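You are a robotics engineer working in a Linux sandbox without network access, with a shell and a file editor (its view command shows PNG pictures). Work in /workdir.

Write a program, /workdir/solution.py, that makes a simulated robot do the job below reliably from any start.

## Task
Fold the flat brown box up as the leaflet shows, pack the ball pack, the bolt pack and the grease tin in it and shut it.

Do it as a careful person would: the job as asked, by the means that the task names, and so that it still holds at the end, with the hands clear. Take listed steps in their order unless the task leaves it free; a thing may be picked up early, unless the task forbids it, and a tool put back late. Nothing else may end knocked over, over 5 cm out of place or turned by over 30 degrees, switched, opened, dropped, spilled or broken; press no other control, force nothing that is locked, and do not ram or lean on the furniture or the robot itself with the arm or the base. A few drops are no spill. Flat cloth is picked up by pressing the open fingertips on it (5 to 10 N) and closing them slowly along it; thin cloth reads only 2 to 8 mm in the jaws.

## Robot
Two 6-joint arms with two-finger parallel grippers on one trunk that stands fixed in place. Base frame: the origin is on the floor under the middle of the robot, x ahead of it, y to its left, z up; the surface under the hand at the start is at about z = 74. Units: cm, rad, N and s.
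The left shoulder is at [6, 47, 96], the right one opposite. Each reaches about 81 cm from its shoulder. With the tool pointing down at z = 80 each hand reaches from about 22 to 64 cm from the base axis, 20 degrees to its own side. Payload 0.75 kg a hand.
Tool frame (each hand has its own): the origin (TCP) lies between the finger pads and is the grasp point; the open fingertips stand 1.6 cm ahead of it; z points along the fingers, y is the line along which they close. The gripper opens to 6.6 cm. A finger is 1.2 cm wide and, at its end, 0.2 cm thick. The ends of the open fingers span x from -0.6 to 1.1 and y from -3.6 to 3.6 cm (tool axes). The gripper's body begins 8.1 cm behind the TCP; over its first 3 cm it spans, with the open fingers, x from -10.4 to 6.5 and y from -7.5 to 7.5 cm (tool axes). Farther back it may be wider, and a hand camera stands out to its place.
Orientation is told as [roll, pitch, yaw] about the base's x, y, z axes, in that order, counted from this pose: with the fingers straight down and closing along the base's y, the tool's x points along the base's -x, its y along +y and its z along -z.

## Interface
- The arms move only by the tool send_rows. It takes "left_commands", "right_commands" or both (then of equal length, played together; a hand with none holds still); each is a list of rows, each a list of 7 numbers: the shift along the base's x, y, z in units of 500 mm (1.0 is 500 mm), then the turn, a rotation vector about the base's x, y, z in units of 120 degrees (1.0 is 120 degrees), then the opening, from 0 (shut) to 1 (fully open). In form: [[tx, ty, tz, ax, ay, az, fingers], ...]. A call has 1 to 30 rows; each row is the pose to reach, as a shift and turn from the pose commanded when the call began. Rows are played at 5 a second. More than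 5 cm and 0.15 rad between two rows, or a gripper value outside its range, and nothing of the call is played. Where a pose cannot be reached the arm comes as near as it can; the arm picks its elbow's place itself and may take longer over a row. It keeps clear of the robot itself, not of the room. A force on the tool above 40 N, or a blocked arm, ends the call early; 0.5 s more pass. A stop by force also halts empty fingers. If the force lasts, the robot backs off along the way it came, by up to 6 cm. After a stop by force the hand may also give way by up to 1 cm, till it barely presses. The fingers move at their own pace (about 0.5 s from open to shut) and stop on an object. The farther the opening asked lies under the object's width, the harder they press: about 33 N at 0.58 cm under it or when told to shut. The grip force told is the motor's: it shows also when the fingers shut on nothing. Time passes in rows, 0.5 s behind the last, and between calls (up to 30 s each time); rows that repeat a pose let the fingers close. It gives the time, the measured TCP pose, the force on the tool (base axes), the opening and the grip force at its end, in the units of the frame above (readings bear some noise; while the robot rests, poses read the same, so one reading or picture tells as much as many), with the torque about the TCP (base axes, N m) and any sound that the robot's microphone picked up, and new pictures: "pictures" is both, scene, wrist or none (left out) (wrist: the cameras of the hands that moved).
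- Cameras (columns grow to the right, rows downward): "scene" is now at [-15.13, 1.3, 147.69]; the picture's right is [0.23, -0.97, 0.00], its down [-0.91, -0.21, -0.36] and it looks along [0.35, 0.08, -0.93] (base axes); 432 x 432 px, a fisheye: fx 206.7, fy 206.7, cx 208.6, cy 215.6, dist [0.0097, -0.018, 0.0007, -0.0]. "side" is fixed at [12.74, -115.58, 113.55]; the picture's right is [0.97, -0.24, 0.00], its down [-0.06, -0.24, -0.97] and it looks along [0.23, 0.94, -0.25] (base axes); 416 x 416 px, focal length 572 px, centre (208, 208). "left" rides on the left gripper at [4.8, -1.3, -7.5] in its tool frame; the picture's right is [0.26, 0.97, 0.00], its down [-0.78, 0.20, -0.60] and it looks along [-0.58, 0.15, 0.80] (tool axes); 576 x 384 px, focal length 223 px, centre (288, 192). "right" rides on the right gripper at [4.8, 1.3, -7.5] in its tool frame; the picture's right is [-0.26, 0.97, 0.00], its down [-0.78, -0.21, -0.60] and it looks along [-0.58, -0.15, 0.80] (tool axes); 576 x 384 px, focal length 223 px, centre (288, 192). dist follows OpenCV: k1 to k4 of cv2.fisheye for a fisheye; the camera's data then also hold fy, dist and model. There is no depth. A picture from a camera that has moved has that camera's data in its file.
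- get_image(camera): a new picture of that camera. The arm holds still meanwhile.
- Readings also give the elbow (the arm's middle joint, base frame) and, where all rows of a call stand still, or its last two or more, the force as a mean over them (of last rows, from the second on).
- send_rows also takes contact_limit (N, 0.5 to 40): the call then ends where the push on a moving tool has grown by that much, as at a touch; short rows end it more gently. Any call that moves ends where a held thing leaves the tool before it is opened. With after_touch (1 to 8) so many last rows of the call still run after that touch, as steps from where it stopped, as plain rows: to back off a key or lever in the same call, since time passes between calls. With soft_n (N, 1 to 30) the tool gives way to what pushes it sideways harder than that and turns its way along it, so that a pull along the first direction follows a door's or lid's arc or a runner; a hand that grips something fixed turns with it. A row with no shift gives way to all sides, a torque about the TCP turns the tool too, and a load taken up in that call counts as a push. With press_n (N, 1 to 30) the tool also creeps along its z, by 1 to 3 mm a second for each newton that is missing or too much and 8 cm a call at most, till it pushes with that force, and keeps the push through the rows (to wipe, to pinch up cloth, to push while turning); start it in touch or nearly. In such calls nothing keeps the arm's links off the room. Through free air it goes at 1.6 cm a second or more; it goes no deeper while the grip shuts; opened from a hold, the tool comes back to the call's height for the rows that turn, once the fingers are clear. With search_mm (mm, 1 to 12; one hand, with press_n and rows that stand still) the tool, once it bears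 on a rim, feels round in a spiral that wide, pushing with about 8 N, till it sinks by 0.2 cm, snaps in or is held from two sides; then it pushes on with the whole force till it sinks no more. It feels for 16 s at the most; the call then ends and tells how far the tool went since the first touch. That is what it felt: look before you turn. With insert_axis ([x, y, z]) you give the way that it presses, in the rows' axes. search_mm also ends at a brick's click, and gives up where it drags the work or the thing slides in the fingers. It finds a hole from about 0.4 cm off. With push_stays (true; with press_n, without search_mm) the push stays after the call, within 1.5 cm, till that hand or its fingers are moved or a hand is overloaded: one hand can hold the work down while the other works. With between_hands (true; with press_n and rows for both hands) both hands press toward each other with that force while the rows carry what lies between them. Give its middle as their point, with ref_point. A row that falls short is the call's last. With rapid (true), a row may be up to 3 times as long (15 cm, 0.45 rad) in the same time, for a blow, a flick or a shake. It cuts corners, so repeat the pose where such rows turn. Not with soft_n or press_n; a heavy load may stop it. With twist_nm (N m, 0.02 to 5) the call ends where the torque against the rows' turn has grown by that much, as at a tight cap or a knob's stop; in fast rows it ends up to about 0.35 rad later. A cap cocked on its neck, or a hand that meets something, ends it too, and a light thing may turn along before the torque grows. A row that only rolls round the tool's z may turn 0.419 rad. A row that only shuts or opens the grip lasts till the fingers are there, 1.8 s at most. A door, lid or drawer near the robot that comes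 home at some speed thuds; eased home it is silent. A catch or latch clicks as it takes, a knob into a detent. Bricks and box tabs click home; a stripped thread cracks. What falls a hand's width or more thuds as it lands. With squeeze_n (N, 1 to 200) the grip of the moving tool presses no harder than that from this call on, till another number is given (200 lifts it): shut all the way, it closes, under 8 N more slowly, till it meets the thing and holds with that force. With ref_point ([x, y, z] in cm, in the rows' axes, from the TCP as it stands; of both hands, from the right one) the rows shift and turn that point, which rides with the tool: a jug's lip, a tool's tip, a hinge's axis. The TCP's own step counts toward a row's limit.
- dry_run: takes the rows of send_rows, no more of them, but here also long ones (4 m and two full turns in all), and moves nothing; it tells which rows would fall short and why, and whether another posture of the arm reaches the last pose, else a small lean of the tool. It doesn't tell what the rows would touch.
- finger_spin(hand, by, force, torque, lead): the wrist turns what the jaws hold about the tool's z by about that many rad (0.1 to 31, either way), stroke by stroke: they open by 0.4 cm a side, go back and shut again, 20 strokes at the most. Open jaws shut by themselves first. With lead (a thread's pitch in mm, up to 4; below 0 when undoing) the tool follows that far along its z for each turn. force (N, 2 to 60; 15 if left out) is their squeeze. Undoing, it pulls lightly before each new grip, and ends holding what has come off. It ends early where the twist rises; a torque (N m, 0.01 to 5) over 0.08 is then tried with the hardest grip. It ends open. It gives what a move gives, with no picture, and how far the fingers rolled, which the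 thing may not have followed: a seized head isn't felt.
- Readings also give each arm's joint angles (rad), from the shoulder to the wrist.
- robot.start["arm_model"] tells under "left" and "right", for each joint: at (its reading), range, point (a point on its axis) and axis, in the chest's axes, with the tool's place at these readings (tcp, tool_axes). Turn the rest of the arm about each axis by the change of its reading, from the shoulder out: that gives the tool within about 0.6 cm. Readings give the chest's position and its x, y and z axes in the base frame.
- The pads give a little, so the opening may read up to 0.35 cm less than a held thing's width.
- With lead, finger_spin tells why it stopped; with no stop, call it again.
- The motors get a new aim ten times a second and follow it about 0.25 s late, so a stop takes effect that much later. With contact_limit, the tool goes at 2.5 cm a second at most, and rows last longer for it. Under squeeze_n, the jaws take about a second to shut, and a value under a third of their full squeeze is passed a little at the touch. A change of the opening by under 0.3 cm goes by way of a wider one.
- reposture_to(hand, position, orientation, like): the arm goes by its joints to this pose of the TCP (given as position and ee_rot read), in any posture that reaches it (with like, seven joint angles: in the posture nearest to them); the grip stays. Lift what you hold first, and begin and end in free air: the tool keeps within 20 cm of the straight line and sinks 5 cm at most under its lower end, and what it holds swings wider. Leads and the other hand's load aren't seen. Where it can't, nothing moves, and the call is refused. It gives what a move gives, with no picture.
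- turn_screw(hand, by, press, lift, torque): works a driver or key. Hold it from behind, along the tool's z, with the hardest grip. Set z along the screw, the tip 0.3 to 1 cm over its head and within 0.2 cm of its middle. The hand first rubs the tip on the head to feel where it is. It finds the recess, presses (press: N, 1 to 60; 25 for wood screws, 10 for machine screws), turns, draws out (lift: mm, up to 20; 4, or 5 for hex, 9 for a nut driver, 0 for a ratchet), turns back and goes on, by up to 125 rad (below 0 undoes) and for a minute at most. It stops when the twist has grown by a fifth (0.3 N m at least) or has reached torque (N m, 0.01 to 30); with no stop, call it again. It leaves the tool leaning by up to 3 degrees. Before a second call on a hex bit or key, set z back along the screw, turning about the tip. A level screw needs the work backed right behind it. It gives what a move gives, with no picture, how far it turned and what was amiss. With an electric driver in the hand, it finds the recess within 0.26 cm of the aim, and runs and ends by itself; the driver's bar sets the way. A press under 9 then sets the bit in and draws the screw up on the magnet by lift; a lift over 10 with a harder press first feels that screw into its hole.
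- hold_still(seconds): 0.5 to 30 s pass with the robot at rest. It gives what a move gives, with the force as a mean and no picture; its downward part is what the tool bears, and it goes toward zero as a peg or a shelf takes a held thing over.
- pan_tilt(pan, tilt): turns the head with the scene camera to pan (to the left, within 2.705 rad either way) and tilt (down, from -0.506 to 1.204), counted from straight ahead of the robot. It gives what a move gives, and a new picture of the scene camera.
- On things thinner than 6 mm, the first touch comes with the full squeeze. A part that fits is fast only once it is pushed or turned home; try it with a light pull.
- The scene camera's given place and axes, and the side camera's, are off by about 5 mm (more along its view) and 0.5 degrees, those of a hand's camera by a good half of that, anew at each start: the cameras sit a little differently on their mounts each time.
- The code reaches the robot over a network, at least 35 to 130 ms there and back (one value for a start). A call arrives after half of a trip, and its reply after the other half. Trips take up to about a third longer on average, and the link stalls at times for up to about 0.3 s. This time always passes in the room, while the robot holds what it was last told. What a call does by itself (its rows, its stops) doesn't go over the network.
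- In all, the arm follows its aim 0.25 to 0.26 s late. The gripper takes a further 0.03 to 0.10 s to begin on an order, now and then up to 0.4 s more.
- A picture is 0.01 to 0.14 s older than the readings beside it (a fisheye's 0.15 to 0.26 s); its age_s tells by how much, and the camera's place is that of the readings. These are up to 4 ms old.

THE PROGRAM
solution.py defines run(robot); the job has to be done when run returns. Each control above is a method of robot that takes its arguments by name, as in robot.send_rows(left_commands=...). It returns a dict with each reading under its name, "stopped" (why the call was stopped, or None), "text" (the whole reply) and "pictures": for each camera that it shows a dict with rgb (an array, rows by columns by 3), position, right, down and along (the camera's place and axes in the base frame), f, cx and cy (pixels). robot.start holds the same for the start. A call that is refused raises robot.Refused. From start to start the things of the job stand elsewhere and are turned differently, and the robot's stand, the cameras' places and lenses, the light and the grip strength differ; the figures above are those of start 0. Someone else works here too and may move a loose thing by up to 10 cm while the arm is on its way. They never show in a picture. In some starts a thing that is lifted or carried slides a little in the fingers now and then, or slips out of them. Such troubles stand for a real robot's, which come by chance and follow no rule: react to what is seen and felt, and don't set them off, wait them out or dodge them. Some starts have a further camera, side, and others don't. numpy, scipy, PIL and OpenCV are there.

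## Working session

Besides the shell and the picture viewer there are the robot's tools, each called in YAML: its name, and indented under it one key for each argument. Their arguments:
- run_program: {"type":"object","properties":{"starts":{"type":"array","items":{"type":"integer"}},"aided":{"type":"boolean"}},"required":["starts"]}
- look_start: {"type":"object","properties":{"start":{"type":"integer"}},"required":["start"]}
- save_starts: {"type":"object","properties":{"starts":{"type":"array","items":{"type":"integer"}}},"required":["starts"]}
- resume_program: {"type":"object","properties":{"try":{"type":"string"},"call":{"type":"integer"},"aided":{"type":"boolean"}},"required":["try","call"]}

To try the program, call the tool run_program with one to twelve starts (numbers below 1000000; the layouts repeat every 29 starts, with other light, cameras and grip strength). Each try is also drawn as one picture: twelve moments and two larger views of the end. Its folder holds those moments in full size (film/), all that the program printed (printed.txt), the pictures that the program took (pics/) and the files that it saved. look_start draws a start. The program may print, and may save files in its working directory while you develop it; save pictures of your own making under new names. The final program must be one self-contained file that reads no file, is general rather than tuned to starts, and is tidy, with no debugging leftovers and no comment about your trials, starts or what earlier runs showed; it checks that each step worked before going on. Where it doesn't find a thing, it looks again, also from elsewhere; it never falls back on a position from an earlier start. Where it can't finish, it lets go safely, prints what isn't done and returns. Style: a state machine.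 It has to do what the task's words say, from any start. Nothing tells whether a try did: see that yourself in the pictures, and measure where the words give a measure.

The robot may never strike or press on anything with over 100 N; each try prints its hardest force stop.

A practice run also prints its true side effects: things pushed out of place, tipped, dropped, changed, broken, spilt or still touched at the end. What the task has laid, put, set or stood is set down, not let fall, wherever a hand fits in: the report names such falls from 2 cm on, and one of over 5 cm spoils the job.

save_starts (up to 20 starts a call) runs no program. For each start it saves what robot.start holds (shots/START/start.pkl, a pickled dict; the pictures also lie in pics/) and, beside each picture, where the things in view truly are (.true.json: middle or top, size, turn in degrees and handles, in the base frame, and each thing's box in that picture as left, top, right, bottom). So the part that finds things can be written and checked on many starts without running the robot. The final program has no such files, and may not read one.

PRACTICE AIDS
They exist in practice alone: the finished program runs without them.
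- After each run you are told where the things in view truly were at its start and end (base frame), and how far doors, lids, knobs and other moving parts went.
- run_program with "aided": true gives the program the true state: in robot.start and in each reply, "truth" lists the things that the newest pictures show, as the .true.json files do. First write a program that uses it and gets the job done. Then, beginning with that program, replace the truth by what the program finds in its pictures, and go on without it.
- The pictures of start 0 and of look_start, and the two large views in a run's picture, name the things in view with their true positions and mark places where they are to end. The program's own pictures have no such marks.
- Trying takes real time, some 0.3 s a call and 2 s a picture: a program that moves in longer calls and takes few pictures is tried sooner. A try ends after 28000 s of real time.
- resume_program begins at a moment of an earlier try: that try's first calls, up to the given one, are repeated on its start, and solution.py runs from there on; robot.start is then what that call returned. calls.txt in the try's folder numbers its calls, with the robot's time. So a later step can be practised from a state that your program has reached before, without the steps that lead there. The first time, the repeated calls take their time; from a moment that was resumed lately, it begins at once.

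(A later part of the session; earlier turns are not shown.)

```bash
cd /workdir && cat src/c_track.py && cat src/d_rig.py
```

```text
# ---------------------------------------------------------------- seeing the box

class Camera:
    """A picture with its camera's place."""

    def __init__(self, picture):
        self.picture = picture
        self.eye = vec(*picture["position"])
        self.axes = np.column_stack([picture[key] for key in ("right", "down", "along")])
        self.f = picture["f"]

    def move(self, pivot, rotation, shift):
        self.eye, self.axes = pivot + rotation @ (self.eye - pivot) + shift, rotation @ self.axes

    def project(self, points):
        """Pixel columns and rows, counted from the middle of the first pixel."""
        local, p = (points - self.eye) @ self.axes, self.picture
        if p.get("model") == "fisheye":
            radius = np.maximum(np.hypot(local[..., 0], local[..., 1]), 1e-9)
            angle = np.arctan2(radius, local[..., 2])
            scale = angle * np.polyval([*p["dist"][::-1], 1], angle ** 2) / radius
        else:
            scale = 1 / np.maximum(local[..., 2], 0.05)
        return local[..., :2] * scale[..., None] * (p["f"], p.get("fy", p["f"])) + (p["cx"] - 0.5, p["cy"] - 0.5)

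    def plan_view(self, xs, ys, height):
        """The picture as it would look from above on a level plane; rows go with x, columns with y."""
        points = np.stack(np.broadcast_arrays(xs[:, None], ys[None], height), -1)
        pixels = self.project(points).astype(np.float32)
        return cv2.remap(self.picture["rgb"], pixels[..., 0], pixels[..., 1], cv2.INTER_LINEAR)


def brownness(rgb):
    rgb = rgb.astype(np.float32) + 10
    return np.log(rgb[..., 0] / rgb[..., 2])


class View:
    """A picture's feature maps, with the state of the arms when it was taken."""

    def __init__(self, name, picture, arms):
        self.name, self.picture = name, picture
        smooth = cv2.GaussianBlur(picture["rgb"].astype(np.float32), (0, 0), 0.6)
        self.brown, self.light = brownness(smooth), np.log(smooth.mean(2) + 10)
        self.covered = np.zeros(self.brown.shape, np.uint8)
        self.blockers = np.vstack([arm.spheres() for hand, arm in arms.items() if hand != name])
        if name in arms:
            arm = self.arm = arms[name]
            self.q, self.width = arm.q, arm.width
            self.cover_fingers()

    def cover_fingers(self):
        camera = Camera(self.picture)
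        point, rotation = self.arm.forward(self.q)[:2]
        for s in (-1, 1):
            corners = vec(*[(x, s * (self.width / 2 + y), z) for x, y, z in FINGER])
            hull = cv2.convexHull(np.clip(camera.project(point + corners @ rotation.T), -3000, 3000).astype(np.int32))
            cv2.fillConvexPoly(self.covered, hull, 1)
        self.covered = cv2.dilate(self.covered, np.ones((15, 15), np.uint8))

    def shows(self, camera, points):
        """Which points lie in the picture with no arm before them."""
        distance = np.linalg.norm(points - camera.eye, axis=1, keepdims=True)
        balls = self.blockers[:, :3] - camera.eye
        ahead = (points - camera.eye) / distance @ balls.T
        along = np.clip(ahead, 0, distance)
        clear = ((balls ** 2).sum(1) - 2 * along * ahead + along ** 2 > self.blockers[:, 3] ** 2).all(1)
        pixels = camera.project(points)
        return clear & ((pixels > 2) & (pixels < vec(*self.brown.shape[::-1]) - 3)).all(1)

    def profiles(self, image, pixels, normals, offsets, order=1, outside=np.nan):
        at = pixels[:, None] + offsets[None, :, None] * normals[:, None]
        return map_coordinates(image, [at[..., 1], at[..., 0]], order=order, cval=outside)

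    def steps(self, image, pixels, normals, reach):
        """How much the image falls across each normal, at offsets within the reach; NaN where it is covered."""
        offsets = np.arange(-reach - 1.5, reach + 1.6, 0.5)
        values = self.profiles(image, pixels, normals, offsets)
        values[self.profiles(self.covered, pixels, normals, offsets, 0, 1) > 0] = np.nan
        return values[:, :-6] - values[:, 6:], offsets[3:-3]


FINGER = [(x, y, z) for z, xs, ys in ((1.55, (-0.15, 0.9), (0, 0.15)), (-3.0, (-2.2, 2.2), (0.3, 2.35)),
                                      (-4.7, (-2.9, 2.9), (0.4, 2.7))) for x in xs for y in ys]
FINGER_EDGES = [((0.88, 0, 1.55), (-0.12, 0, 1.55)), ((-0.12, 0, 1.55), (-0.72, 0.1, 0.05)),
                ((0.88, 0.1, 1.55), (1.18, 0.83, 0.05))]


def peaks(strength, offsets):
    """The place and height of each profile's highest peak."""
    strength = np.nan_to_num(strength)
    best, height = strength.argmax(1), strength.max(1)
    near = np.abs(np.arange(len(offsets)) - best[:, None]) < 5
    weight = np.clip(strength - 0.5 * height[:, None], 0, None) * near
    inside = (best > 0) & (best < len(offsets) - 1)
    return (weight * offsets).sum(1) / np.maximum(weight.sum(1), 1e-9), height * inside


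class Tracker:
    """Kalman filter over the box's place and creases and the errors of the arms and cameras."""

    PLACE, ANGLES, SCENE, JITTER = slice(0, 3), slice(3, 17), slice(17, 23), slice(47, 53)
    JOINTS = {"left": slice(23, 29), "right": slice(35, 41)}
    STRETCH = {"left": slice(29, 32), "right": slice(41, 44)}
    MOUNT = {"left": slice(32, 35), "right": slice(44, 47)}

    def __init__(self, arms):
        self.arms = arms
        self.x = np.zeros(53)
        self.x[0] = 40
        self.half_brown = dict.fromkeys((*HANDS, "scene"), 0.3)  # for each camera, the shade between card and table
        arm = [0.02, 0.015, 0.015, 0.05, 0.04, 0.04] + [0.15, 0.15, 0.4] + [0.3] * 3
        self.cov = np.diag(np.square([2, 2, 0.1] + [0.002] * 14 + [0.5] * 3 + [0.01] * 3 + 2 * arm + [0.1] * 6))

    @property
    def origin(self):
        return vec(self.x[0], self.x[1], TABLE)

    @property
    def axes(self):
        return spin(Z, self.x[2])

    def angle(self, crease):
        return np.degrees(self.x[3 + CREASES.index(crease)])

    def angles(self, supposed):
        """All creases' angles in radians, with some supposed to stand otherwise."""
        return [np.radians(supposed[name]) if name in supposed else angle
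                for name, angle in zip(CREASES, self.x[self.ANGLES])]

    def poses(self, supposed=()):
        return panel_poses(self.x[self.PLACE], self.angles(supposed))

    def point(self, panel, flat, supposed=()):
        """Where a point of the flat blank is, in the box's frame."""
        rotations, shifts = self.poses(supposed)
        return (rotations[NAMES.index(panel)] @ flat + shifts[NAMES.index(panel)] - self.origin) @ self.axes

    def reset(self, index, value, spread):
        self.x[index] = value
        self.cov[index, :] = self.cov[:, index] = 0
        self.cov[index, index] = spread ** 2

    def expect(self, crease, degrees, spread):
        self.reset(3 + CREASES.index(crease), np.radians(degrees), np.radians(spread))

    def loosen(self, shift, degrees):
        """The box may have moved by about that much."""
        self.cov[self.PLACE, self.PLACE] += np.diag(np.square([shift, shift, np.radians(degrees)]))

    def camera(self, view):
        """The view's camera at its true place, and the twist (about the origin) that each state gives it."""
        camera, x = Camera(view.picture), self.x
        twists = np.zeros((len(x), 6))

        def free(part, pivot):
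            camera.move(pivot, matrix(x[part][3:]), x[part][:3])
            twists[part] = np.block([[np.eye(3), np.zeros((3, 3))], [np.cross(pivot, np.eye(3)), np.eye(3)]])

        if view.name == "scene":
            free(self.SCENE, camera.eye)
            return camera, twists
        hand = view.name
        read, read_axes = view.arm.forward(view.q)[:2]
        true, axes, jacobian, joints = view.arm.forward(view.q + x[self.JOINTS[hand]])
        camera.move(read, axes @ read_axes.T, true - read + axes @ (x[self.STRETCH[hand]] + x[self.MOUNT[hand]]))
        twists[self.JOINTS[hand]] = np.c_[np.cross(joints, jacobian[3:].T), jacobian[3:].T]
        twists[self.STRETCH[hand], :3] = twists[self.MOUNT[hand], :3] = axes.T
        free(self.JITTER, true)
        return camera, twists

    def edges(self, view, camera, poses):
        """The card's edges that the camera sees with no card behind them: points, panels, pixels, outward normals."""
        rotations, shifts = poses[0][EDGE_PANELS], poses[1][EDGE_PANELS]
        points = np.einsum("nij,nj->ni", rotations, EDGE_POINTS) + shifts
        outward, face = np.einsum("nij,nj->ni", rotations, EDGE_NORMALS), rotations[:, :, 2]
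        distance = np.linalg.norm(points - camera.eye, axis=1, keepdims=True)
        sight = (points - camera.eye) / distance
        across = unit(np.cross(np.cross(face, outward), sight))
        across *= np.sign((across * outward).sum(1, keepdims=True))
        seen = np.abs((face * sight).sum(1)) > 0.12
        seen &= first_card(poses, camera.eye, points - 0.05 * outward) > 1 - 0.5 / distance[:, 0]
        points = points + face * np.sign((across * face).sum(1, keepdims=True)) * CARD / 2
        beyond = first_card(poses, camera.eye, points + across * np.maximum(3 * distance / camera.f, 0.3))
        seen &= np.isinf(beyond) & view.shows(camera, points)
        pixels = camera.project(points)
        tangent = camera.project(points + 0.05 * np.cross(face, outward)) - pixels
        normals = unit(tangent[:, ::-1] * (1, -1))
        normals *= np.sign((normals * (camera.project(points + 0.05 * across) - pixels)).sum(1, keepdims=True))
        return points[seen], EDGE_PANELS[seen], pixels[seen], normals[seen]

    def sensitivity(self, camera, twists, poses, points, panels, normals):
        """Pixels that each edge point moves along its normal, per unit of each state."""
        pixels = camera.project(points)
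        slope = np.stack([((camera.project(points + 0.01 * e) - pixels) * normals).sum(1) / 0.01 for e in np.eye(3)], 1)
        twists = -twists
        twists[0, :3], twists[1, :3], twists[2] = X, Y, np.r_[np.cross(self.origin, Z), Z]
        for k, name in enumerate(CREASES, 1):
            axis, point = poses[0][k] @ PANELS[name][2], poses[0][k] @ vec(*PANELS[name][1], 0) + poses[1][k]
            twists[2 + k] = np.r_[np.cross(point, axis), axis]
        rates = np.c_[slope, np.cross(points, slope)] @ twists.T
        rates[:, self.ANGLES] *= CARRIES[panels]
        return rates, np.linalg.norm(slope, axis=1)

    def update(self, view):
        """Fits the model to the card's outline. Returns 1 if the picture fits, -1 if not, 0 if it shows little."""
        for k, spread in zip(range(47, 53), [0.1] * 3 + [0.005] * 3):
            self.reset(k, 0, spread)
        prior, precision = self.x.copy(), np.linalg.inv(self.cov)
        cov, expected, count = self.cov, 0, 0
        for shrink in (1, 0.7, 0.45, 0.3, 0.18, 0.1, 0, 0):
            (camera, twists), poses = self.camera(view), self.poses()
            points, panels, pixels, normals = self.edges(view, camera, poses)
            if len(points) < 10:
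                break
            rates, scale = self.sensitivity(camera, twists, poses, points, panels, normals)
            reach = np.clip(3 * shrink * np.sqrt(((rates @ self.cov) * rates).sum(1)), 2 + 0.2 * scale, 45)
            steps, offsets = view.steps(view.brown, pixels, normals, np.ceil(reach.max()))
            shown = np.isfinite(steps[:, len(offsets) // 2])
            miss, height = peaks(steps * np.clip(1.5 - np.abs(offsets) / reach[:, None], 0, 1), offsets)
            found = shown & (height > 0.12)
            noise = np.hypot(0.5, 0.12 * scale)
            tolerance = np.maximum(noise, reach / 4)
            state = self.x
            for _ in range(5):
                residual = miss - rates @ (state - self.x)
                weight = found / (1 + (residual / tolerance) ** 2) ** 2 / (2 * np.hypot(noise, shrink * reach / 4)) ** 2
                cov = np.linalg.inv(precision + rates.T @ (weight[:, None] * rates))
                state = prior + cov @ rates.T @ (weight * (miss + rates @ (self.x - prior)))
            self.x = state
            expected, count = shown.sum(), (found & (np.abs(residual) < 2 * noise)).sum()
        fits = count >= max(expected / 2, 20)
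        if fits:
            self.cov = (cov + cov.T) / 2
            on_edges = view.profiles(view.brown, pixels + miss[:, None] * normals, normals, np.zeros(1))
            self.half_brown[view.name] = np.median(on_edges[found])
        else:
            self.x = prior
        for hand, arm in self.arms.items():
            arm.offsets, arm.stretch = self.x[self.JOINTS[hand]].copy(), self.x[self.STRETCH[hand]].copy()
        return 1 if fits else -int(expected >= 30 and count < 0.4 * expected)

    def locate(self, views):
        """Takes the place within 4 cm and 15 degrees of the supposed one where the card's outline shows best."""
        tries = vec(*product(np.linspace(-1, 1, 13), repeat=3))
        moves, scores = tries * (4, 4, np.radians(15)), -8 * (tries ** 2).sum(1)
        turns = matrix(moves[:, 2:] * Z)
        for view in views:
            camera = self.camera(view)[0]
            points, _, _, normals = self.edges(view, camera, self.poses())
            turned = (points - self.origin) @ turns.transpose(0, 2, 1) + self.origin
            pixels = camera.project(turned + (moves * (1, 1, 0))[:, None])
            across = normals * 0.6 * camera.f / np.linalg.norm(points - camera.eye, axis=1, keepdims=True)
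            brown = np.where(view.covered, np.nan, view.brown)
            inside, outside = (map_coordinates(brown, (pixels + s * across).T[::-1], order=0, cval=np.nan)
                               for s in (-1, 1))
            scores += np.nansum(np.clip((inside - outside) / 0.25, -1, 1), 0)
        self.x[self.PLACE] += moves[scores.argmax()]
        self.loosen(0.7, 2.5)

    def favours(self, first, second, *views):
        """Of the places where two sets of crease angles would look different, the share that looks like the first."""
        votes = np.concatenate([self.votes(view, first, second) for view in views])
        return (votes.sum() + 3) / (len(votes) + 6)

    def votes(self, view, first, second):
        """For each place where the two sets of angles would look different, whether it looks like the first."""
        camera, guesses = self.camera(view)[0], [self.poses(first), self.poses(second)]
        moving = CARRIES[FACE_PANELS][:, [CREASES.index(name) for name in {**first, **second}]].any(1)
        panels = FACE_PANELS[moving]
        points = np.vstack([np.einsum("nij,nj->ni", rotations[panels], FACE_POINTS[moving]) + shifts[panels]
                            for rotations, shifts in guesses])
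        points = points[view.shows(camera, points)]
        columns, rows = np.round(camera.project(points)).astype(int).T
        card = [np.isfinite(first_card(poses, camera.eye, points)) for poses in guesses]
        telling = (card[0] != card[1]) & (view.covered[rows, columns] == 0)
        agrees = (view.brown[rows, columns] > self.half_brown[view.name]) == card[0]
        return agrees[telling]

    def find_mount(self, view):
        """Finds how a hand's camera sits on its mount from where the open fingertips show."""
        point, rotation = view.arm.forward(view.q)[:2]
        ends = vec(*[[(x, s * (view.width / 2 + y), z) for x, y, z in edge] for s in (-1, 1) for edge in FINGER_EDGES])
        parts = np.linspace(0.2, 0.8, 7)[:, None, None]
        points = (ends[:, 0] + parts * (ends[:, 1] - ends[:, 0])).reshape(-1, 3)
        tangents = np.tile(ends[:, 1] - ends[:, 0], (len(parts), 1))
        middles = 0.3 * X + np.sign(points[:, 1:2]) * (view.width / 2 + 0.4) * Y
        camera, shift = Camera(view.picture), np.zeros(3)

        def pixels(local):
            return camera.project(point + (local - shift) @ rotation.T)

        for reach in (14, 8, 4, 3):
            at = pixels(points)
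            normals = unit((pixels(points + 0.05 * tangents) - at)[:, ::-1] * (1, -1))
            normals *= np.sign((normals * (at - pixels(middles))).sum(1, keepdims=True))
            offsets = np.arange(-reach - 1, reach + 1.1, 0.5)
            values = np.exp(view.profiles(view.light, at, normals, offsets))
            miss, height = peaks(values[:, 4:] - values[:, :-4], offsets[2:-2])
            rates = np.stack([((pixels(points - 0.01 * e) - at) * normals).sum(1) / 0.01 for e in np.eye(3)], 1)
            step = np.zeros(3)
            for _ in range(5):
                weight = (height > 15) / (1 + ((miss - rates @ step) / (reach / 3)) ** 2)
                precision = rates.T @ (weight[:, None] * rates) + 10 * np.eye(3)
                step = np.linalg.solve(precision, rates.T @ (weight * miss) - 10 * shift)
            shift = shift + step
        if np.mean((height > 15) & (np.abs(miss) < 1.5)) < 0.6:
            return False
        for k, value in enumerate(shift):
            self.reset(self.MOUNT[view.name].start + k, value, 0.05)
        return True

    def search(self, view, turns, stands):
        """Searches the table for the box's shape, in these turns and stands of its creases. Returns if it shows."""
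        cell, span = 0.5, 36
        camera = self.camera(view)[0]
        xs, ys = np.arange(25 - span, 60 + span, cell), np.arange(-35 - span, 20 + span, cell)
        plan = camera.plan_view(xs, ys, TABLE + CARD)
        brown = brownness(plan)
        table = (xs[:, None] > 25) & (xs[:, None] < 65) & (np.abs(ys + 10) < 40) & (plan.max(2) > 70)
        low, high = np.percentile(brown[table], (25, 94))
        evidence = np.clip((brown - (low + high) / 2) / (high - low + 1e-6) * 4, -1, 1)
        evidence = (evidence * (plan.max(2) > 70) * (xs[:, None] > 23)).astype(np.float32)
        found = []
        for stand, yaw in product(stands, self.x[2] + np.radians(turns)):
            shape = np.zeros((int(2 * span / cell) + 1,) * 2, np.float32)
            for rotation, shift, outline in zip(*panel_poses((*self.x[:2], yaw), self.angles(stand)), OUTLINES):
                rays = outline @ rotation.T + shift - camera.eye
                shadow = camera.eye + rays * (TABLE + CARD / 2 - camera.eye[2]) / rays[:, 2:]
                corners = ((shadow - self.origin)[:, 1::-1] + span) / cell
                cv2.fillConvexPoly(shape, np.round(corners).astype(np.int32), 1)
            shape = 2 * shape - cv2.dilate(shape, np.ones((9, 9), np.uint8))
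            _, score, _, (column, row) = cv2.minMaxLoc(cv2.matchTemplate(evidence, shape, cv2.TM_CCORR))
            found.append((score / np.abs(shape).sum(), (xs[row] + span, ys[column] + span, yaw), stand))
        score, place, stand = max(found, key=lambda match: match[0])
        before = self.x.copy(), self.cov.copy()
        self.x[self.PLACE] = place
        self.loosen(1.0, 3)
        for crease, degrees in stand.items():
            self.expect(crease, degrees, 7)
        if score > 0.4 and self.update(view) >= 0:
            return True
        self.x, self.cov = before
        return False

# ---------------------------------------------------------------- moving and looking

class Trouble(Exception):
    """A step did not go as planned. It may name an earlier state to go back to."""

    def __init__(self, what, back_to=None):
        super().__init__(what)
        self.back_to = back_to


def require(condition, otherwise, back_to=None):
    if not condition:
        raise Trouble(otherwise, back_to)


def hand_axes(yaw, toward_y=0, toward_x=0):
    """A hand pointing down, turned by yaw, with its body then leaning toward +y and +x (degrees)."""
    return turn(Y, toward_x) @ turn(X, -toward_y) @ turn(Z, yaw) @ TOOL_DOWN


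def item_axes(yaw, lean):
    """A hand pointing down and turned by yaw, leaning about the line of its jaws toward its camera."""
    return turn(Z, yaw) @ hand_axes(0, 0, -lean)


def divide(moments, step, swing, settle=False):
    """Fills in between the moments, each a goal for every hand, so that none goes farther than a step or a swing."""
    filled = []
    for before, after in zip(moments, moments[1:]):
        way = max(np.linalg.norm(b.tip - a.tip) for a, b in zip(before, after))
        angle = max(np.linalg.norm(rotvec(b.rotation @ a.rotation.T)) for a, b in zip(before, after))
        count = int(np.ceil(max(way / step, angle / swing, 1e-3)))
        filled += [[a.toward(b, (n + 1) / count) for a, b in zip(before, after)] for n in range(count)]
        if settle and count > 2:
            filled.append(after)
    return filled


class Rig:
    """Both arms, the cameras and what is known of the box."""

    def __init__(self, robot):
        self.robot = robot
        self.arms = {hand: Arm(hand, robot.start) for hand in HANDS}
        self.box = Tracker(self.arms)
        self.clicks = 0

    def at(self, tip, rotation, width=OPEN, push=(0, 0, 0)):
        """A goal given in the box's frame."""
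        axes = self.box.axes
        return Goal(self.box.origin + axes @ tip, axes @ rotation, width, axes @ push)

    def tip(self, hand):
        """Where a hand's fingertips are, in the box's frame."""
        return (self.arms[hand].true_tip()[0] - self.box.origin) @ self.box.axes

    def take(self, reply):
        for arm in self.arms.values():
            arm.read(reply)
        self.clicks += reply["text"].count("click")
        return reply

    def move(self, paths, step=3.5, rest=0, free=False, laden=False, **options):
        """Plays each hand's list of goals, together. Free moves end in the air, where the arm's lag can be learnt.

        Card that springs off the fingers stops a call as a dropped thing does; the move then goes on, unless laden.
        """
        arms = [self.arms[hand] for hand in paths]
        count = max(map(len, paths.values()))
        corners = [[path[min(k, len(path) - 1)] for path in paths.values()] for k in range(count)]
        goals = divide([[arm.present() for arm in arms]] + corners, step, 0.125, free)
        aims = [[arm.aim(goal) for arm, goal in zip(arms, moment)] for moment in goals + goals[-1:] * rest]
        commands = divide([[arm.command for arm in arms]] + aims, 4.9, 0.147)
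        for first in range(0, len(commands), 30):
            tracks = zip(*commands[first:first + 30])
            rows = {arm.name + "_commands": arm.rows(track) for arm, track in zip(arms, tracks)}
            reply = self.take(self.robot.send_rows(**rows, **options, pictures="none"))
            if stop := "a hand fell short" if "short by" in reply["text"] else reply["stopped"]:
                pushing = {hand: [arm.present()] for hand, arm in self.arms.items() if arm.goal.push.any()}
                for arm in self.arms.values():
                    arm.restart()
                require("left the tool" in stop and not laden, stop)
                played = min(first + int(re.search(r"row (\d+)", stop)[1]), len(goals))
                onward = dict(zip(paths, zip(*goals[played - 1:])))
                return self.move(pushing | onward, step, rest, free and not pushing, **options)
        if free:
            for hand in paths:
                self.arms[hand].learn()

    def grip(self, hand, width, **options):
        goal = self.arms[hand].present()
        self.move({hand: [Goal(goal.tip, goal.rotation, width, goal.push)]}, rest=2, **options)

    def rise(self, *hands_and_height):
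        """The hands stop pushing and go straight up."""
        *hands, height = hands_and_height
        starts = {hand: self.arms[hand].present() for hand in hands}
        self.move({hand: [Goal(start.tip + up * Z, start.rotation, start.width) for up in (0, 0.7, height)]
                   for hand, start in starts.items()}, rest=1, free=True)

    def wait(self, seconds):
        self.take(self.robot.hold_still(seconds=seconds))

    def view(self, camera):
        return View(camera, self.robot.get_image(camera=camera)["pictures"][camera], self.arms)

    def look(self, *cameras, moved=False):
        """Updates what is known of the box, searching nearby if it may have moved or doesn't fit the pictures."""
        box, views = self.box, [self.view(camera) for camera in cameras]
        if moved:
            box.locate(views)
        box.loosen(0.3, 1)
        fits = [box.update(view) for view in views]
        if max(fits) < 1 and min(fits) < 0:
            views.insert(0, self.view("scene"))
            box.locate(views)
            require(max([box.update(view) for view in views]) > 0, "the box isn't where it was")
```

```bash
cd /workdir && ls runs/071_start58 runs/071_start58/* | head -80; cat runs/071_start58/log.txt | tail -60
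```

```text
runs/071_start58/calls.txt
runs/071_start58/film.png
runs/071_start58/log.txt
runs/071_start58/printed.txt
runs/071_start58/solution.py
runs/071_start58/states.pkl

runs/071_start58:
calls.txt
film
film.png
log.txt
pics
printed.txt
solution.py
states.pkl

runs/071_start58/film:
00_0s.png
01_38s.png
02_78s.png
03_117s.png
04_167s.png
05_244s.png
06_386s.png
07_483s.png
08_571s.png
09_621s.png
10_671s.png
11_731s.png

runs/071_start58/pics:
252_scene.json
252_scene.png
253_left.json
253_left.png
253_right.json
253_right.png
254_left.json
254_left.png
255_right.json
255_right.png
256_left.json
256_left.png
256_right.json
256_right.png
257_left.json
257_left.png
257_right.json
257_right.png
258_left.json
258_left.png
258_right.json
258_right.png
259_left.json
259_left.png
260_right.json
260_right.png
261_scene.json
261_scene.png
262_right.json
262_right.png
263_left.json
263_left.png
264_left.json
264_left.png
265_left.json
265_left.png
266_right.json
266_right.png
267_right.json
267_right.png
268_left.json
268_left.png
268_right.json
268_right.png
269_right.json
269_right.png
270_left.json
270_left.png
== TROUBLE fold the flap 340 the flap isn't up
341 t=674 |l [-0.59 21.98 15.75] d[-0.09 0.19 -0.30] e0.4 F[-1 0 -0] w6.58 |r [-0.00 -22.23 25.95] d[-0.05 -0.20 -0.05] e0.5 F[5 4 1] w6.57
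      est[37.8 5.0] -1.0 T[38.1 5.2 74.1] 0 FS=93/90 NS=91/90 FFE=90/90 NFE=90/90 FBE=85/86 NBE=86/86 FW=91/90 WT=90/88 IW=90/91 BW=38/38 lid=3/-0 FWG=66/68 NWG=66/68 flap=58/84
342 t=675 |l [-0.58 22.51 19.85] d[-0.09 -0.04 -0.09] e0.4 F[0 -0 -3] w6.58 |r [-0.01 -22.25 25.95] d[-0.06 -0.22 -0.05] e0.5 F[4 3 1] w6.57
      est[37.8 5.0] -1.0 T[38.1 5.2 74.1] 0 FS=93/90 NS=91/90 FFE=90/90 NFE=90/90 FBE=85/86 NBE=86/86 FW=91/90 WT=90/88 IW=90/91 BW=38/38 lid=3/-0 FWG=66/68 NWG=66/68 flap=58/84
343 t=676 |l [-2.57 26.46 19.87] d[-0.02 -0.05 -0.08] e0.3 F[4 -2 0] w6.58 |r [-0.01 -22.25 25.95] d[-0.07 -0.22 -0.05] e0.5 F[4 3 1] w6.57
      est[37.8 5.0] -1.0 T[38.1 5.2 74.1] 0 FS=93/90 NS=91/90 FFE=90/90 NFE=90/90 FBE=85/86 NBE=86/86 FW=91/90 WT=90/88 IW=90/91 BW=38/38 lid=3/-0 FWG=66/68 NWG=66/68 flap=58/84
344 t=678 |l [-2.59 26.48 19.86] d[-0.04 -0.03 -0.09] e0.3 F[5 -1 -0] w6.58 |r [-0.02 -22.26 25.95] d[-0.03 -0.05 -0.01] e0.2 F[4 3 1] w6.57
      est[37.8 5.0] -1.0 T[38.1 5.2 74.1] 0 FS=93/90 NS=91/90 FFE=90/90 NFE=90/90 FBE=85/86 NBE=86/86 FW=91/90 WT=90/88 IW=90/91 BW=38/38 lid=3/-0 FWG=66/68 NWG=66/68 flap=58/84
345 t=679 |l [-2.60 26.49 19.86] d[-0.05 -0.02 -0.09] e0.3 F[4 -1 -2] w6.58 |r [0.02 -23.43 29.66] d[-0.00 0.02 -0.03] e0.2 F[-1 0 -3] w6.57
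      est[37.8 5.0] -1.0 T[38.1 5.2 74.1] 0 FS=93/90 NS=91/90 FFE=90/90 NFE=90/90 FBE=85/86 NBE=86/86 FW=91/90 WT=90/88 IW=90/91 BW=38/38 lid=3/-0 FWG=66/68 NWG=66/68 flap=58/84
346 t=680 |l [-2.61 26.49 19.86] d[-0.06 -0.02 -0.09] e0.3 F[3 -3 -1] w6.58 |r [-1.91 -27.47 29.68] d[0.00 0.02 -0.01] e0.1 F[5 3 2] w6.57
      est[37.8 5.0] -1.0 T[38.1 5.2 74.1] 0 FS=93/90 NS=91/90 FFE=90/90 NFE=90/90 FBE=85/86 NBE=86/86 FW=91/90 WT=90/88 IW=90/91 BW=38/38 lid=3/-0 FWG=66/68 NWG=66/68 flap=58/84
347 t=685 |l [-2.28 25.09 21.98] d[-0.04 0.14 -0.02] e0.4 F[-3 3 -1] w6.58 |r [-1.07 -42.95 22.00] d[0.02 0.10 0.00] e0.3 F[5 2 0] w6.57
      est[37.8 5.0] -1.0 T[38.1 5.2 74.1] 0 FS=93/90 NS=91/90 FFE=90/90 NFE=90/90 FBE=85/86 NBE=86/86 FW=91/90 WT=90/88 IW=90/91 BW=38/38 lid=3/-0 FWG=66/68 NWG=66/68 flap=58/84
348 see scene 1 est[37.8 5.0] -0.7 T[38.1 5.2 74.1] 0 FS=93/90 NS=91/90 FFE=90/90 NFE=90/90 FBE=85/86 NBE=86/86 FW=91/90 WT=90/88 IW=90/91 BW=37/38 lid=3/-0 FWG=62/68 NWG=60/68 flap=59/84
348 search -> 1.0
349 t=690 |l [-2.10 16.96 19.97] d[0.10 -0.02 -0.03] e0.3 F[1 0 1] w6.58 |r [0.11 -18.04 23.83] d[-0.10 -0.04 -0.17] e0.4 F[-5 -4 -1] w6.57
      est[37.8 5.0] -0.7 T[38.1 5.2 74.1] 0 FS=93/90 NS=91/90 FFE=90/90 NFE=90/90 FBE=85/86 NBE=86/86 FW=91/90 WT=90/88 IW=90/91 BW=37/38 lid=3/-0 FWG=62/68 NWG=60/68 flap=59/84
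351 see left 1 est[37.8 5.1] -0.5 T[38.1 5.2 74.1] 0 FS=93/90 NS=91/90 FFE=90/90 NFE=90/90 FBE=85/86 NBE=86/86 FW=91/90 WT=90/88 IW=90/91 BW=37/38 lid=2/-0 FWG=63/68 NWG=60/68 flap=59/84
351 see right 1 est[37.7 5.1] -0.5 T[38.1 5.2 74.1] 0 FS=93/90 NS=91/90 FFE=90/90 NFE=90/90 FBE=85/86 NBE=86/86 FW=91/90 WT=90/88 IW=89/91 BW=37/38 lid=3/-0 FWG=64/68 NWG=60/68 flap=59/84
== fold the flap 351 t=690
352 t=692 |l [-2.11 16.85 30.03] d[-0.10 -0.01 0.07] e0.1 F[1 1 -3] w6.58 |r [0.15 -18.11 23.86] d[-0.08 -0.01 -0.14] e0.3 F[-4 -4 -2] w6.57
      est[37.7 5.1] -0.5 T[38.1 5.2 74.1] 0 FS=93/90 NS=91/90 FFE=90/90 NFE=90/90 FBE=85/86 NBE=86/86 FW=91/90 WT=90/88 IW=89/91 BW=37/38 lid=3/-0 FWG=64/68 NWG=60/68 flap=59/84
353 t=695 |l [-0.06 22.04 15.91] d[-0.06 0.04 -0.09] e0.5 F[1 -2 1] w6.58 |r [0.19 -18.06 23.88] d[-0.05 0.04 -0.12] e0.3 F[-3 -3 -1] w6.57
      est[37.7 5.1] -0.5 T[38.1 5.2 74.1] 0 FS=93/90 NS=91/90 FFE=90/90 NFE=90/90 FBE=85/86 NBE=86/86 FW=91/90 WT=90/88 IW=89/91 BW=37/38 lid=3/-0 FWG=64/68 NWG=60/68 flap=59/84
354 t=698 |l [-0.09 22.07 15.88] d[-0.09 0.07 -0.12] e0.5 F[-0 -1 2] w6.58 |r [0.14 -23.39 19.35] d[0.14 -0.03 0.10] e0.5 F[1 1 2] w4.54
      est[37.7 5.1] -0.5 T[38.1 5.2 74.1] 0 FS=93/90 NS=91/90 FFE=90/90 NFE=90/90 FBE=85/86 NBE=86/86 FW=91/90 WT=90/88 IW=89/91 BW=37/38 lid=3/-0 FWG=64/68 NWG=60/68 flap=59/84
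355 t=700 |l [-0.10 22.07 15.88] d[-0.10 0.07 -0.12] e0.4 F[1 -1 3] w6.58 |r [0.08 -23.97 15.20] d[0.08 -0.06 -0.08] e0.2 F[1 1 2] w3.96
      est[37.7 5.1] -0.5 T[38.1 5.2 74.1] 0 FS=93/90 NS=91/90 FFE=90/90 NFE=90/90 FBE=85/86 NBE=86/86 FW=91/90 WT=90/88 IW=89/91 BW=37/38 lid=3/-0 FWG=64/68 NWG=60/68 flap=59/84
356 t=701 |l [-0.11 22.08 15.86] d[-0.11 0.08 -0.14] e0.4 F[-0 -1 1] w6.58 |r [0.09 -24.00 15.17] d[0.09 -0.09 -0.11] e0.2 F[0 1 2] w0.17
      est[37.7 5.1] -0.5 T[38.3 5.5 74.2] -1 FS=93/90 NS=91/90 FFE=90/90 NFE=90/90 FBE=85/86 NBE=86/86 FW=91/90 WT=90/88 IW=89/91 BW=37/37 lid=3/-2 FWG=64/68 NWG=60/68 flap=59/63
357 t=705 |l [0.07 32.21 15.81] d[-0.14 0.10 -0.19] e0.6 F[-0 -1 1] w6.58 |r [-0.04 -24.20 9.88] d[-0.04 0.16 0.08] e0.4 F[-4 -3 2] w0.17
      est[37.7 -5.0] 0.0 T[38.2 -5.5 75.0] 0 tilt6 FS=93/90 NS=91/90 FFE=90/90 NFE=90/90 FBE=85/86 NBE=86/86 FW=91/90 WT=90/88 IW=89/91 BW=37/33 lid=3/-1 FWG=64/68 NWG=60/68 flap=59/141
359 t=716 |l [0.27 22.26 15.71] d[-0.16 0.16 -0.29] e0.6 F[-1 0 1] w6.58 |r [0.07 -22.94 15.17] d[0.07 0.06 0.22] e0.2 F[1 1 1] w0.17
      est[37.5 5.0] 0.0 T[38.1 5.0 74.1] 0 FS=93/90 NS=91/90 FFE=90/90 NFE=90/90 FBE=85/86 NBE=86/86 FW=91/90 WT=90/88 IW=89/91 BW=37/38 lid=3/-0 FWG=64/68 NWG=60/68 flap=45/85
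360 t=717 |l [0.27 22.27 15.70] d[-0.16 0.17 -0.30] e0.6 F[-1 -1 1] w6.58 |r [0.10 -22.86 15.25] d[0.10 0.15 0.30] e0.2 F[-1 -1 -3] w2.98
      est[37.5 5.0] 0.0 T[38.1 5.0 74.1] 0 FS=93/90 NS=91/90 FFE=90/90 NFE=90/90 FBE=85/86 NBE=86/86 FW=91/90 WT=90/88 IW=89/91 BW=37/38 lid=3/-0 FWG=64/68 NWG=60/68 flap=45/84
361 t=721 |l [0.27 22.28 15.68] d[-0.16 0.18 -0.32] e0.6 F[-0 1 2] w6.58 |r [0.02 -21.97 26.08] d[0.02 0.03 0.08] e0.3 F[6 4 1] w6.38
      est[37.5 5.0] 0.0 T[38.1 5.0 74.1] 0 FS=93/90 NS=91/90 FFE=90/90 NFE=90/90 FBE=85/86 NBE=86/86 FW=91/90 WT=90/88 IW=89/91 BW=37/38 lid=3/-0 FWG=64/68 NWG=60/68 flap=45/84
363 see right 1 est[37.8 4.9] -0.9 T[38.1 5.0 74.1] 0 FS=93/90 NS=91/90 FFE=90/90 NFE=90/90 FBE=85/86 NBE=86/86 FW=91/90 WT=90/88 IW=89/91 BW=37/38 FWG=65/68 NWG=64/68 flap=83/84
363 see scene 1 est[37.8 4.8] -0.8 T[38.1 5.0 74.1] 0 FS=93/90 NS=91/90 FFE=90/90 NFE=90/90 FBE=85/86 NBE=86/86 FW=91/90 WT=90/88 IW=89/91 BW=37/38 lid=2/-0 FWG=66/68 NWG=63/68 flap=86/84
364 favours {'flap': 33.2} {'flap': 8.3} -> 0.93
364 favours {'flap': 58.099999999999994} {'flap': 33.2} -> 0.98
364 favours {'flap': 83} {'flap': 58.099999999999994} -> 0.5
364 see right 1 est[37.8 4.9] -0.9 T[38.1 5.0 74.1] 0 FS=93/90 NS=91/90 FFE=90/90 NFE=90/90 FBE=85/86 NBE=86/86 FW=91/90 WT=90/88 IW=89/91 BW=37/38 lid=2/-0 FWG=66/68 NWG=63/68 flap=58/84
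== TROUBLE fold the flap 364 the flap isn't up
365 t=724 |l [-0.40 22.42 15.68] d[-0.10 0.15 -0.23] e0.4 F[-2 1 -0] w6.58 |r [0.02 -21.87 26.07] d[0.01 -0.00 0.07] e0.3 F[6 2 0] w6.38
      est[37.8 4.9] -0.9 T[38.1 5.0 74.1] 0 FS=93/90 NS=91/90 FFE=90/90 NFE=90/90 FBE=85/86 NBE=86/86 FW=91/90 WT=90/88 IW=89/91 BW=37/38 lid=2/-0 FWG=66/68 NWG=63/68 flap=58/84
366 t=725 |l [-0.23 22.86 19.72] d[0.05 -0.19 -0.09] e0.4 F[0 -1 -3] w6.58 |r [0.01 -21.88 26.07] d[-0.00 -0.01 0.07] e0.3 F[5 2 1] w6.38
      est[37.8 4.9] -0.9 T[38.1 5.0 74.1] 0 FS=93/90 NS=91/90 FFE=90/90 NFE=90/90 FBE=85/86 NBE=86/86 FW=91/90 WT=90/88 IW=89/91 BW=37/38 lid=2/-0 FWG=66/68 NWG=63/68 flap=58/84
367 t=726 |l [-2.33 26.95 19.79] d[0.01 -0.06 -0.02] e0.5 F[4 -2 -0] w6.58 |r [0.01 -21.89 26.07] d[-0.00 -0.02 0.07] e0.3 F[4 4 -0] w6.38
      est[37.8 4.9] -0.9 T[38.1 5.0 74.1] 0 FS=93/90 NS=91/90 FFE=90/90 NFE=90/90 FBE=85/86 NBE=86/86 FW=91/90 WT=90/88 IW=89/91 BW=37/38 lid=2/-0 FWG=66/68 NWG=63/68 flap=58/84
368 t=728 |l [-2.35 26.96 19.79] d[-0.01 -0.05 -0.02] e0.5 F[4 -2 0] w6.58 |r [-0.02 -21.91 26.08] d[-0.06 -0.07 -0.00] e0.1 F[3 3 1] w6.38
      est[37.8 4.9] -0.9 T[38.1 5.0 74.1] 0 FS=93/90 NS=91/90 FFE=90/90 NFE=90/90 FBE=85/86 NBE=86/86 FW=91/90 WT=90/88 IW=89/91 BW=37/38 lid=2/-0 FWG=66/68 NWG=63/68 flap=58/84
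369 t=730 |l [-2.36 26.97 19.78] d[-0.02 -0.04 -0.03] e0.5 F[4 -1 0] w6.58 |r [-0.00 -23.14 29.79] d[-0.06 -0.05 -0.02] e0.2 F[-0 0 -3] w6.38
      est[37.8 4.9] -0.9 T[38.1 5.0 74.1] 0 FS=93/90 NS=91/90 FFE=90/90 NFE=90/90 FBE=85/86 NBE=86/86 FW=91/90 WT=90/88 IW=89/91 BW=37/38 lid=2/-0 FWG=66/68 NWG=63/68 flap=58/84
370 t=731 |l [-2.36 26.98 19.78] d[-0.02 -0.03 -0.03] e0.5 F[4 -2 -1] w6.58 |r [-1.83 -27.16 29.72] d[0.05 -0.03 -0.08] e0.2 F[5 3 1] w6.38
      est[37.8 4.9] -0.9 T[38.1 5.0 74.1] 0 FS=93/90 NS=91/90 FFE=90/90 NFE=90/90 FBE=85/86 NBE=86/86 FW=91/90 WT=90/88 IW=89/91 BW=37/38 lid=2/-0 FWG=66/68 NWG=63/68 flap=58/84
END 370 t=731 est[37.8 4.9] -0.9 T[38.1 5.0 74.1] 0 FS=93/90 NS=91/90 FFE=90/90 NFE=90/90 FBE=85/86 NBE=86/86 FW=91/90 WT=90/88 IW=89/91 BW=37/38 lid=2/-0 FWG=66/68 NWG=63/68 flap=58/84
```

```bash
cd /workdir && ls runs/071_start58/pics | grep png | tr '\n' ' '; cat sheet.py; grep -n "favours\|^== " runs/071_start58/log.txt | head -60; cat dev/harness.py
```

```text
252_scene.png 253_left.png 253_right.png 254_left.png 255_right.png 256_left.png 256_right.png 257_left.png 257_right.png 258_left.png 258_right.png 259_left.png 260_right.png 261_scene.png 262_right.png 263_left.png 264_left.png 265_left.png 266_right.png 267_right.png 268_left.png 268_right.png 269_right.png 270_left.png 270_right.png 271_right.png 272_right.png 273_right.png 275_right.png 276_left.png 276_right.png 277_right.png 278_left.png 278_right.png 279_right.png 280_right.png 281_right.png 282_right.png 283_left.png 283_right.png 284_right.png 285_left.png 285_right.png 286_right.png 287_right.png 288_left.png 290_left.png 291_left.png 292_left.png 293_right.png 294_right.png 296_right.png 298_right.png 299_right.png 300_right.png 301_scene.png 302_right.png 303_right.png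 304_right.png 305_right.png 307_right.png 308_right.png 309_right.png 311_right.png 312_scene.png 313_right.png 314_right.png 315_right.png 316_right.png 318_right.png 319_right.png 320_right.png 321_right.png 322_scene.png 323_left.png 324_left.png 325_right.png 326_right.png 327_right.png 328_right.png 330_right.png 332_right.png 333_right.png 334_right.png 335_scene.png 336_right.png 337_left.png 338_left.png 339_left.png 340_right.png 341_right.png 342_right.png 343_left.png 343_right.png 344_scene.png 345_left.png 345_right.png 346_left.png 347_right.png 348_left.png 349_left.png 350_right.png 351_right.png 352_right.png 353_right.png 355_right.png 356_right.png 357_right.png 359_right.png 360_scene.png 361_right.png 362_left.png 363_left.png 364_left.png 365_right.png 366_right.png 367_right.png 368_left.png 368_right.png 369_scene.png 370_left.png 370_right.png 371_left.png 372_right.png 373_left.png 374_left.png 375_right.png 376_right.png 377_right.png 378_right.png 380_right.png 381_right.png 382_right.png 384_right.png 385_scene.png 386_right.png 387_left.png 388_left.png 389_left.png 390_right.png 391_right.png 392_right.png 393_left.png 393_right.png 394_scene.png 395_left.png 395_right.png 396_left.png 397_right.png 398_left.png 399_left.png 400_right.png 401_right.png 402_right.png 403_right.png 405_right.png 406_right.png 407_right.png 408_right.png 409_scene.png 410_right.png 411_left.png 412_left.png 413_left.png 414_right.png 415_right.png 416_right.png import sys,glob
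from PIL import Image, ImageDraw
import numpy as np
# sheet.py run cols width name[:l,t,r,b] ...
d=glob.glob(f'/workdir/runs/{sys.argv[1]}*')[0]; cols=int(sys.argv[2]); w=int(sys.argv[3])
ims=[]
for a in sys.argv[4:]:
    n,*c=a.split(':')
    for p in sorted(glob.glob(f'{d}/pics/{n}*.png') or glob.glob(f'{d}/{n}*.png')):
        im=Image.open(p).convert('RGB')
        if c: im=im.crop(tuple(map(int,c[0].split(','))))
        if 'left' in p or 'right' in p: im=im.rotate(180)
        im=im.resize((w,int(w*im.size[1]/im.size[0])),Image.LANCZOS)
        im=Image.fromarray((255*(np.array(im)/255.)**0.75).astype(np.uint8))
        ImageDraw.Draw(im).text((3,3),p.split('/')[-1][:-4],fill=(255,255,0)); ims.append(im)
rows=[ims[i:i+cols] for i in range(0,len(ims),cols)]
H=sum(max(i.size[1] for i in r) for r in rows); W=Image.new('RGB',(cols*w,H)); y=0
for r in rows:
    for k,i in enumerate(r): W.paste(i,(k*w,y))
    y+=max(i.size[1] for i in r)
W.save('/workdir/v/o.png')
1:== raise the lid 213 t=397
36:233 favours {'flap': 19.200000000000003} {'flap': 4.800000000000001} -> 0.5
37:233 favours {'flap': 33.599999999999994} {'flap': 4.800000000000001} -> 0.17
38:233 favours {'flap': 48} {'flap': 4.800000000000001} -> 0.12
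52:240 favours {'flap': 19.200000000000003} {'flap': 4.800000000000001} -> 0.5
53:240 favours {'flap': 33.599999999999994} {'flap': 4.800000000000001} -> 0.88
54:240 favours {'flap': 48} {'flap': 33.599999999999994} -> 0.14
85:258 favours {'back wall': 15.600000000000001, 'lid': 0.8} {'back wall': 3.9000000000000004, 'lid': 0.2} -> 0.61
86:258 favours {'back wall': 27.299999999999997, 'lid': 1.4} {'back wall': 15.600000000000001, 'lid': 0.8} -> 0.89
87:258 favours {'back wall': 39, 'lid': 2} {'back wall': 27.299999999999997, 'lid': 1.4} -> 0.75
90:== fold the near wing 259 t=483
105:268 favours {'near wing': 27.200000000000003} {'near wing': 6.800000000000001} -> 0.81
106:268 favours {'near wing': 47.599999999999994} {'near wing': 27.200000000000003} -> 0.7
107:268 favours {'near wing': 68} {'near wing': 47.599999999999994} -> 0.56
110:== fold the far wing 269 t=510
125:278 favours {'far wing': 27.200000000000003} {'far wing': 6.800000000000001} -> 0.58
126:278 favours {'far wing': 47.599999999999994} {'far wing': 27.200000000000003} -> 0.7
127:278 favours {'far wing': 68} {'far wing': 47.599999999999994} -> 0.78
130:== fold the flap 279 t=536
151:292 favours {'flap': 33.2} {'flap': 8.3} -> 0.95
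152:292 favours {'flap': 58.099999999999994} {'flap': 33.2} -> 0.97
153:292 favours {'flap': 83} {'flap': 58.099999999999994} -> 0.5
155:== TROUBLE fold the flap 292 the flap isn't up
176:== fold the flap 303 t=589
197:316 favours {'flap': 33.2} {'flap': 8.3} -> 0.95
198:316 favours {'flap': 58.099999999999994} {'flap': 33.2} -> 0.97
199:316 favours {'flap': 83} {'flap': 58.099999999999994} -> 0.5
201:== TROUBLE fold the flap 316 the flap isn't up
222:== fold the flap 327 t=639
243:340 favours {'flap': 33.2} {'flap': 8.3} -> 0.95
244:340 favours {'flap': 58.099999999999994} {'flap': 33.2} -> 0.97
245:340 favours {'flap': 83} {'flap': 58.099999999999994} -> 0.5
247:== TROUBLE fold the flap 340 the flap isn't up
268:== fold the flap 351 t=690
289:364 favours {'flap': 33.2} {'flap': 8.3} -> 0.93
290:364 favours {'flap': 58.099999999999994} {'flap': 33.2} -> 0.98
291:364 favours {'flap': 83} {'flap': 58.099999999999994} -> 0.5
293:== TROUBLE fold the flap 364 the flap isn't up
# ---------------------------------------------------------------- DEV HARNESS
import pickle, base64, json, time
LOG = open('log.txt', 'a')
def log(*a): print(*a, file=LOG, flush=True)
def f2(v, n=2): return '[' + ' '.join(f'{x:.{n}f}' for x in np.ravel(v)) + ']'
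TRUE_NAME = {'back wall': 'back wall', 'right back ear': 'near back ear', 'left back ear': 'far back ear', 'right front ear': 'near front ear', 'left front ear': 'far front ear', 'right side': 'near side', 'left side': 'far side', 'lid': 'lid', 'right lid wing': 'near wing', 'left lid wing': 'far wing', 'front wall': 'front wall', 'wall top': 'wall top', 'inner wall': 'inner wall', 'lid flap': 'flap'}
def short(n): return {"far wing":"FWG","near wing":"NWG"}.get(n) or ("".join(w[0] for w in n.split()).upper() if " " in n else n)
class DEV: n = 0; truth = {}; job = None; angles = {}; clock = 0; hist = []; state = ''
class DevRobot:
    def __init__(s, robot):
        s._r = robot; s.start = robot.start; s.Refused = robot.Refused; s._truth(robot.start)
    def _truth(s, r):
        DEV.clock = r.get('clock', DEV.clock)
        for t in r.get('truth') or []:
            n = t['name'].replace('flat brown box ', ''); DEV.truth[n] = t
            if n in TRUE_NAME: DEV.angles[TRUE_NAME[n]] = t['now']
    def __getattr__(s, name):
        f = getattr(s._r, name)
        def call(**k):
            dump()
            if name == 'send_rows' and DEV.state in FILM: k['pictures'] = 'wrist'
            try: r = f(**k)
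            except s._r.Refused as e:
                log(DEV.n, 'REFUSED', name, e); raise
            DEV.n += 1; s._truth(r)
            for l in r['text'].split('\n'):
                if l.strip() and not l.startswith(('clock', 'left_', 'right_', 'chest', 'head', 'left joints', 'right joints', 'truth', 'taken', 'stops so far')): log(DEV.n, '  !', l[:260])
            return r
        return call
def plain(o):
    if isinstance(o, Goal): return ('Goal', o.__dict__)
    if isinstance(o, Table): return ('Table', {k: (v[:1, :1] if k == 'points' else np.packbits(v) if k == 'cluttered' else v) for k, v in o.__dict__.items()})
    if isinstance(o, Item): return None
    if isinstance(o, list) and o and isinstance(o[0], Item): return ('Items', [{k: v for k, v in i.__dict__.items() if k != 'tint'} for i in o])
    return o
def state():
    j = DEV.job; g = j.rig
    return dict(n=DEV.n, clicks=g.clicks, state=DEV.state, arms={h: {k: plain(v) for k, v in a.__dict__.items()} for h, a in g.arms.items()},
                box={k: v for k, v in g.box.__dict__.items() if k != 'arms'}, truth=DEV.truth, angles=DEV.angles,
                job={k: plain(v) for k, v in j.__dict__.items() if k not in ('rig', 'box', 'arms', 'robot')})
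PENDING = {}
def dump():
    if DEV.job is not None and DEV.n in PENDING:
        with open('states.pkl', 'ab') as f: pickle.dump(PENDING.pop(DEV.n), f)
def mark():
    if DEV.job is not None: PENDING[DEV.n] = pickle.loads(pickle.dumps(state()))
def restore(j, blob):
    s = pickle.loads(base64.b64decode(blob)); DEV.n = s['n']; DEV.truth = s['truth']; DEV.angles = s['angles']; j.rig.clicks = s.get('clicks', 0)
    def un(v):
        if not (isinstance(v, tuple) and len(v) == 2 and isinstance(v[0], str)): return v
        if v[0] == 'Goal': return Goal(**v[1])
        if v[0] == 'Table': t = Table.__new__(Table); t.__dict__.update(v[1]); xs, ys = np.arange(14, 76, .4), np.arange(-50, 56, .4); t.points = np.stack(np.broadcast_arrays(xs[:, None], ys[None], TABLE), -1); t.cluttered = np.unpackbits(t.cluttered)[:len(xs) * len(ys)].reshape(len(xs), -1) > 0; return t
        if v[0] == 'Items':
            out = things_to_pack()
            for i, d in zip(out, v[1]): i.__dict__.update({k: w for k, w in d.items() if k != 'berth'})
            return out
        return v
    for h, d in s['arms'].items(): j.rig.arms[h].__dict__.update({k: un(v) for k, v in d.items()})
    j.rig.box.__dict__.update(s['box']); j.__dict__.update({k: un(v) for k, v in s['job'].items()})
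def status():
    b = DEV.job.rig.box; t = DEV.truth.get('flat brown box'); o = f'est{f2(b.x[:2],1)} {np.degrees(b.x[2]):.1f}'
    if t: o += f" T{f2(t['centre'],1)} {t['yaw']%360-180:.0f}" + (f" tilt{t['tilt']}" if t['tilt'] else '')
    for c in CREASES:
        if abs(b.angle(c)) > 2 or abs(DEV.angles.get(c, 0)) > 2: o += f" {short(c)}={b.angle(c):.0f}" + (f"/{DEV.angles[c]:.0f}" if c in DEV.angles else '')
    return o
_move = Rig.move
def move(self, paths, *a, **k):
    try: return _move(self, paths, *a, **k)
    except Trouble as e:
        log(DEV.n, 'STOP', e); raise
    finally:
        o = f'{DEV.n} t={DEV.clock:.0f}'
        for h in (HANDS if VERBOSE > 1 else paths):
            arm = self.arms[h]; B = self.box.axes; p, R = arm.true_tip()
            o += f" |{h[0]} {f2(self.tip(h))} d{f2((p-arm.goal.tip)@B)} e{np.degrees(np.linalg.norm(rotvec(R@arm.goal.rotation.T))):.1f} F{f2(arm.force@B,0)} w{arm.width:.2f}"
        log(o); mark()
        if DEV.state in FILM: log('     ', status())
Rig.move = move
_update = Tracker.update
def update(self, view, *a, **k):
    r = _update(self, view, *a, **k)
    if DEV.job is not None: log(DEV.n, 'see', view.name, r, status()); mark()
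    return r
Tracker.update = update
_wait = Rig.wait
def wait(self, s): _wait(self, s); mark()
Rig.wait = wait
_view = Rig.view
def view(self, c):
    v = _view(self, c); mark(); return v
Rig.view = view
VERBOSE = 1
_find = Item.find
def find(self, *a, **k):
    r = _find(self, *a, **k); t = DEV.truth.get(self.name)
    if r: log(DEV.n, 'item', self.name, f2(self.centre[:2], 1), self.yaw, *((f2(t['centre'], 1), (t['yaw'] + 90) % 180 - 90) if t else ())); mark()
    return r
Item.find = find
def peek(cam='scene'):
    DEV.job.rig.view(cam); log(DEV.n, 'peek', cam, status())
def traced(cls, name, label):
    f = getattr(cls, name)
    def g(self, *a, **k):
        r = f(self, *a, **k); log(DEV.n, label, *[x for x in a if isinstance(x, (str, dict, int, float))], '->', round(float(r), 2)); return r
    setattr(cls, name, g)
traced(Tracker, 'favours', 'favours'); traced(Job, 'pry', 'pry'); traced(Hinge, 'angle', 'hinge'); traced(Tracker, 'search', 'search')
_survey = Job.survey
def survey(self):
    _survey(self); t = self.table; log(DEV.n, 'TABLE near %.1f left %.1f leaflet %.1f' % (t.near, t.left, t.leaflet))
Job.survey = survey
_slide = Job.slide
def slide(self, *a):
    log(DEV.n, 'SLIDE', f2(a[1:], 1)); _slide(self, *a); log(DEV.n, 'SLID', status())
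Job.slide = slide
_carry = Job.carry
def carry(self, item, place, rotation):
    log(DEV.n, 'CARRY', item.name, f2(item.centre[:2], 1), item.yaw, self.grip_for(item), '->', f2(place[:2], 1)); _carry(self, item, place, rotation)
Job.carry = carry
_init = Job.__init__
def init(self, robot):
    _init(self, robot); DEV.job = self
    if SAVED: restore(self, SAVED)
Job.__init__ = init
_states_of = states_of
def states_of(job):
    states = _states_of(job); order = list(states); skip = set(order[:order.index(BEGIN)]) if BEGIN else set()
    def wrap(name, action):
        def f():
            if name in skip: skip.discard(name); return
            if name == UNTIL: raise KeyboardInterrupt
            DEV.state = name; mark(); log('==', name, DEV.n, f't={DEV.clock:.0f}')
            if name in BEFORE: BEFORE.pop(name)(job)
            try: action()
            except Trouble as e: log('== TROUBLE', name, DEV.n, e); raise
            if PEEK and not FAKE: peek('scene')
        return f
    return {n: (wrap(n, a), b) for n, (a, b) in states.items()}
_run = run
def run(robot):
    try:
        if 'experiment' in globals(): experiment(Job(DevRobot(robot)))
        else: _run(DevRobot(robot))
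    except KeyboardInterrupt: pass
    except Exception:
        import traceback; log(traceback.format_exc())
    finally: dump(); log('END', DEV.n, f't={DEV.clock:.0f}', status())
FILM = (); FAKE = False; BEGIN = UNTIL = None; PEEK = True; BEFORE = {}
def sync(*names):
    """dev only: take crease angles from the truth"""
    for c in names or CREASES:
        if c in DEV.angles: DEV.job.box.expect(c, DEV.angles[c], 3 if abs(DEV.angles[c]) > 1 else 0.2)
    mark()
```

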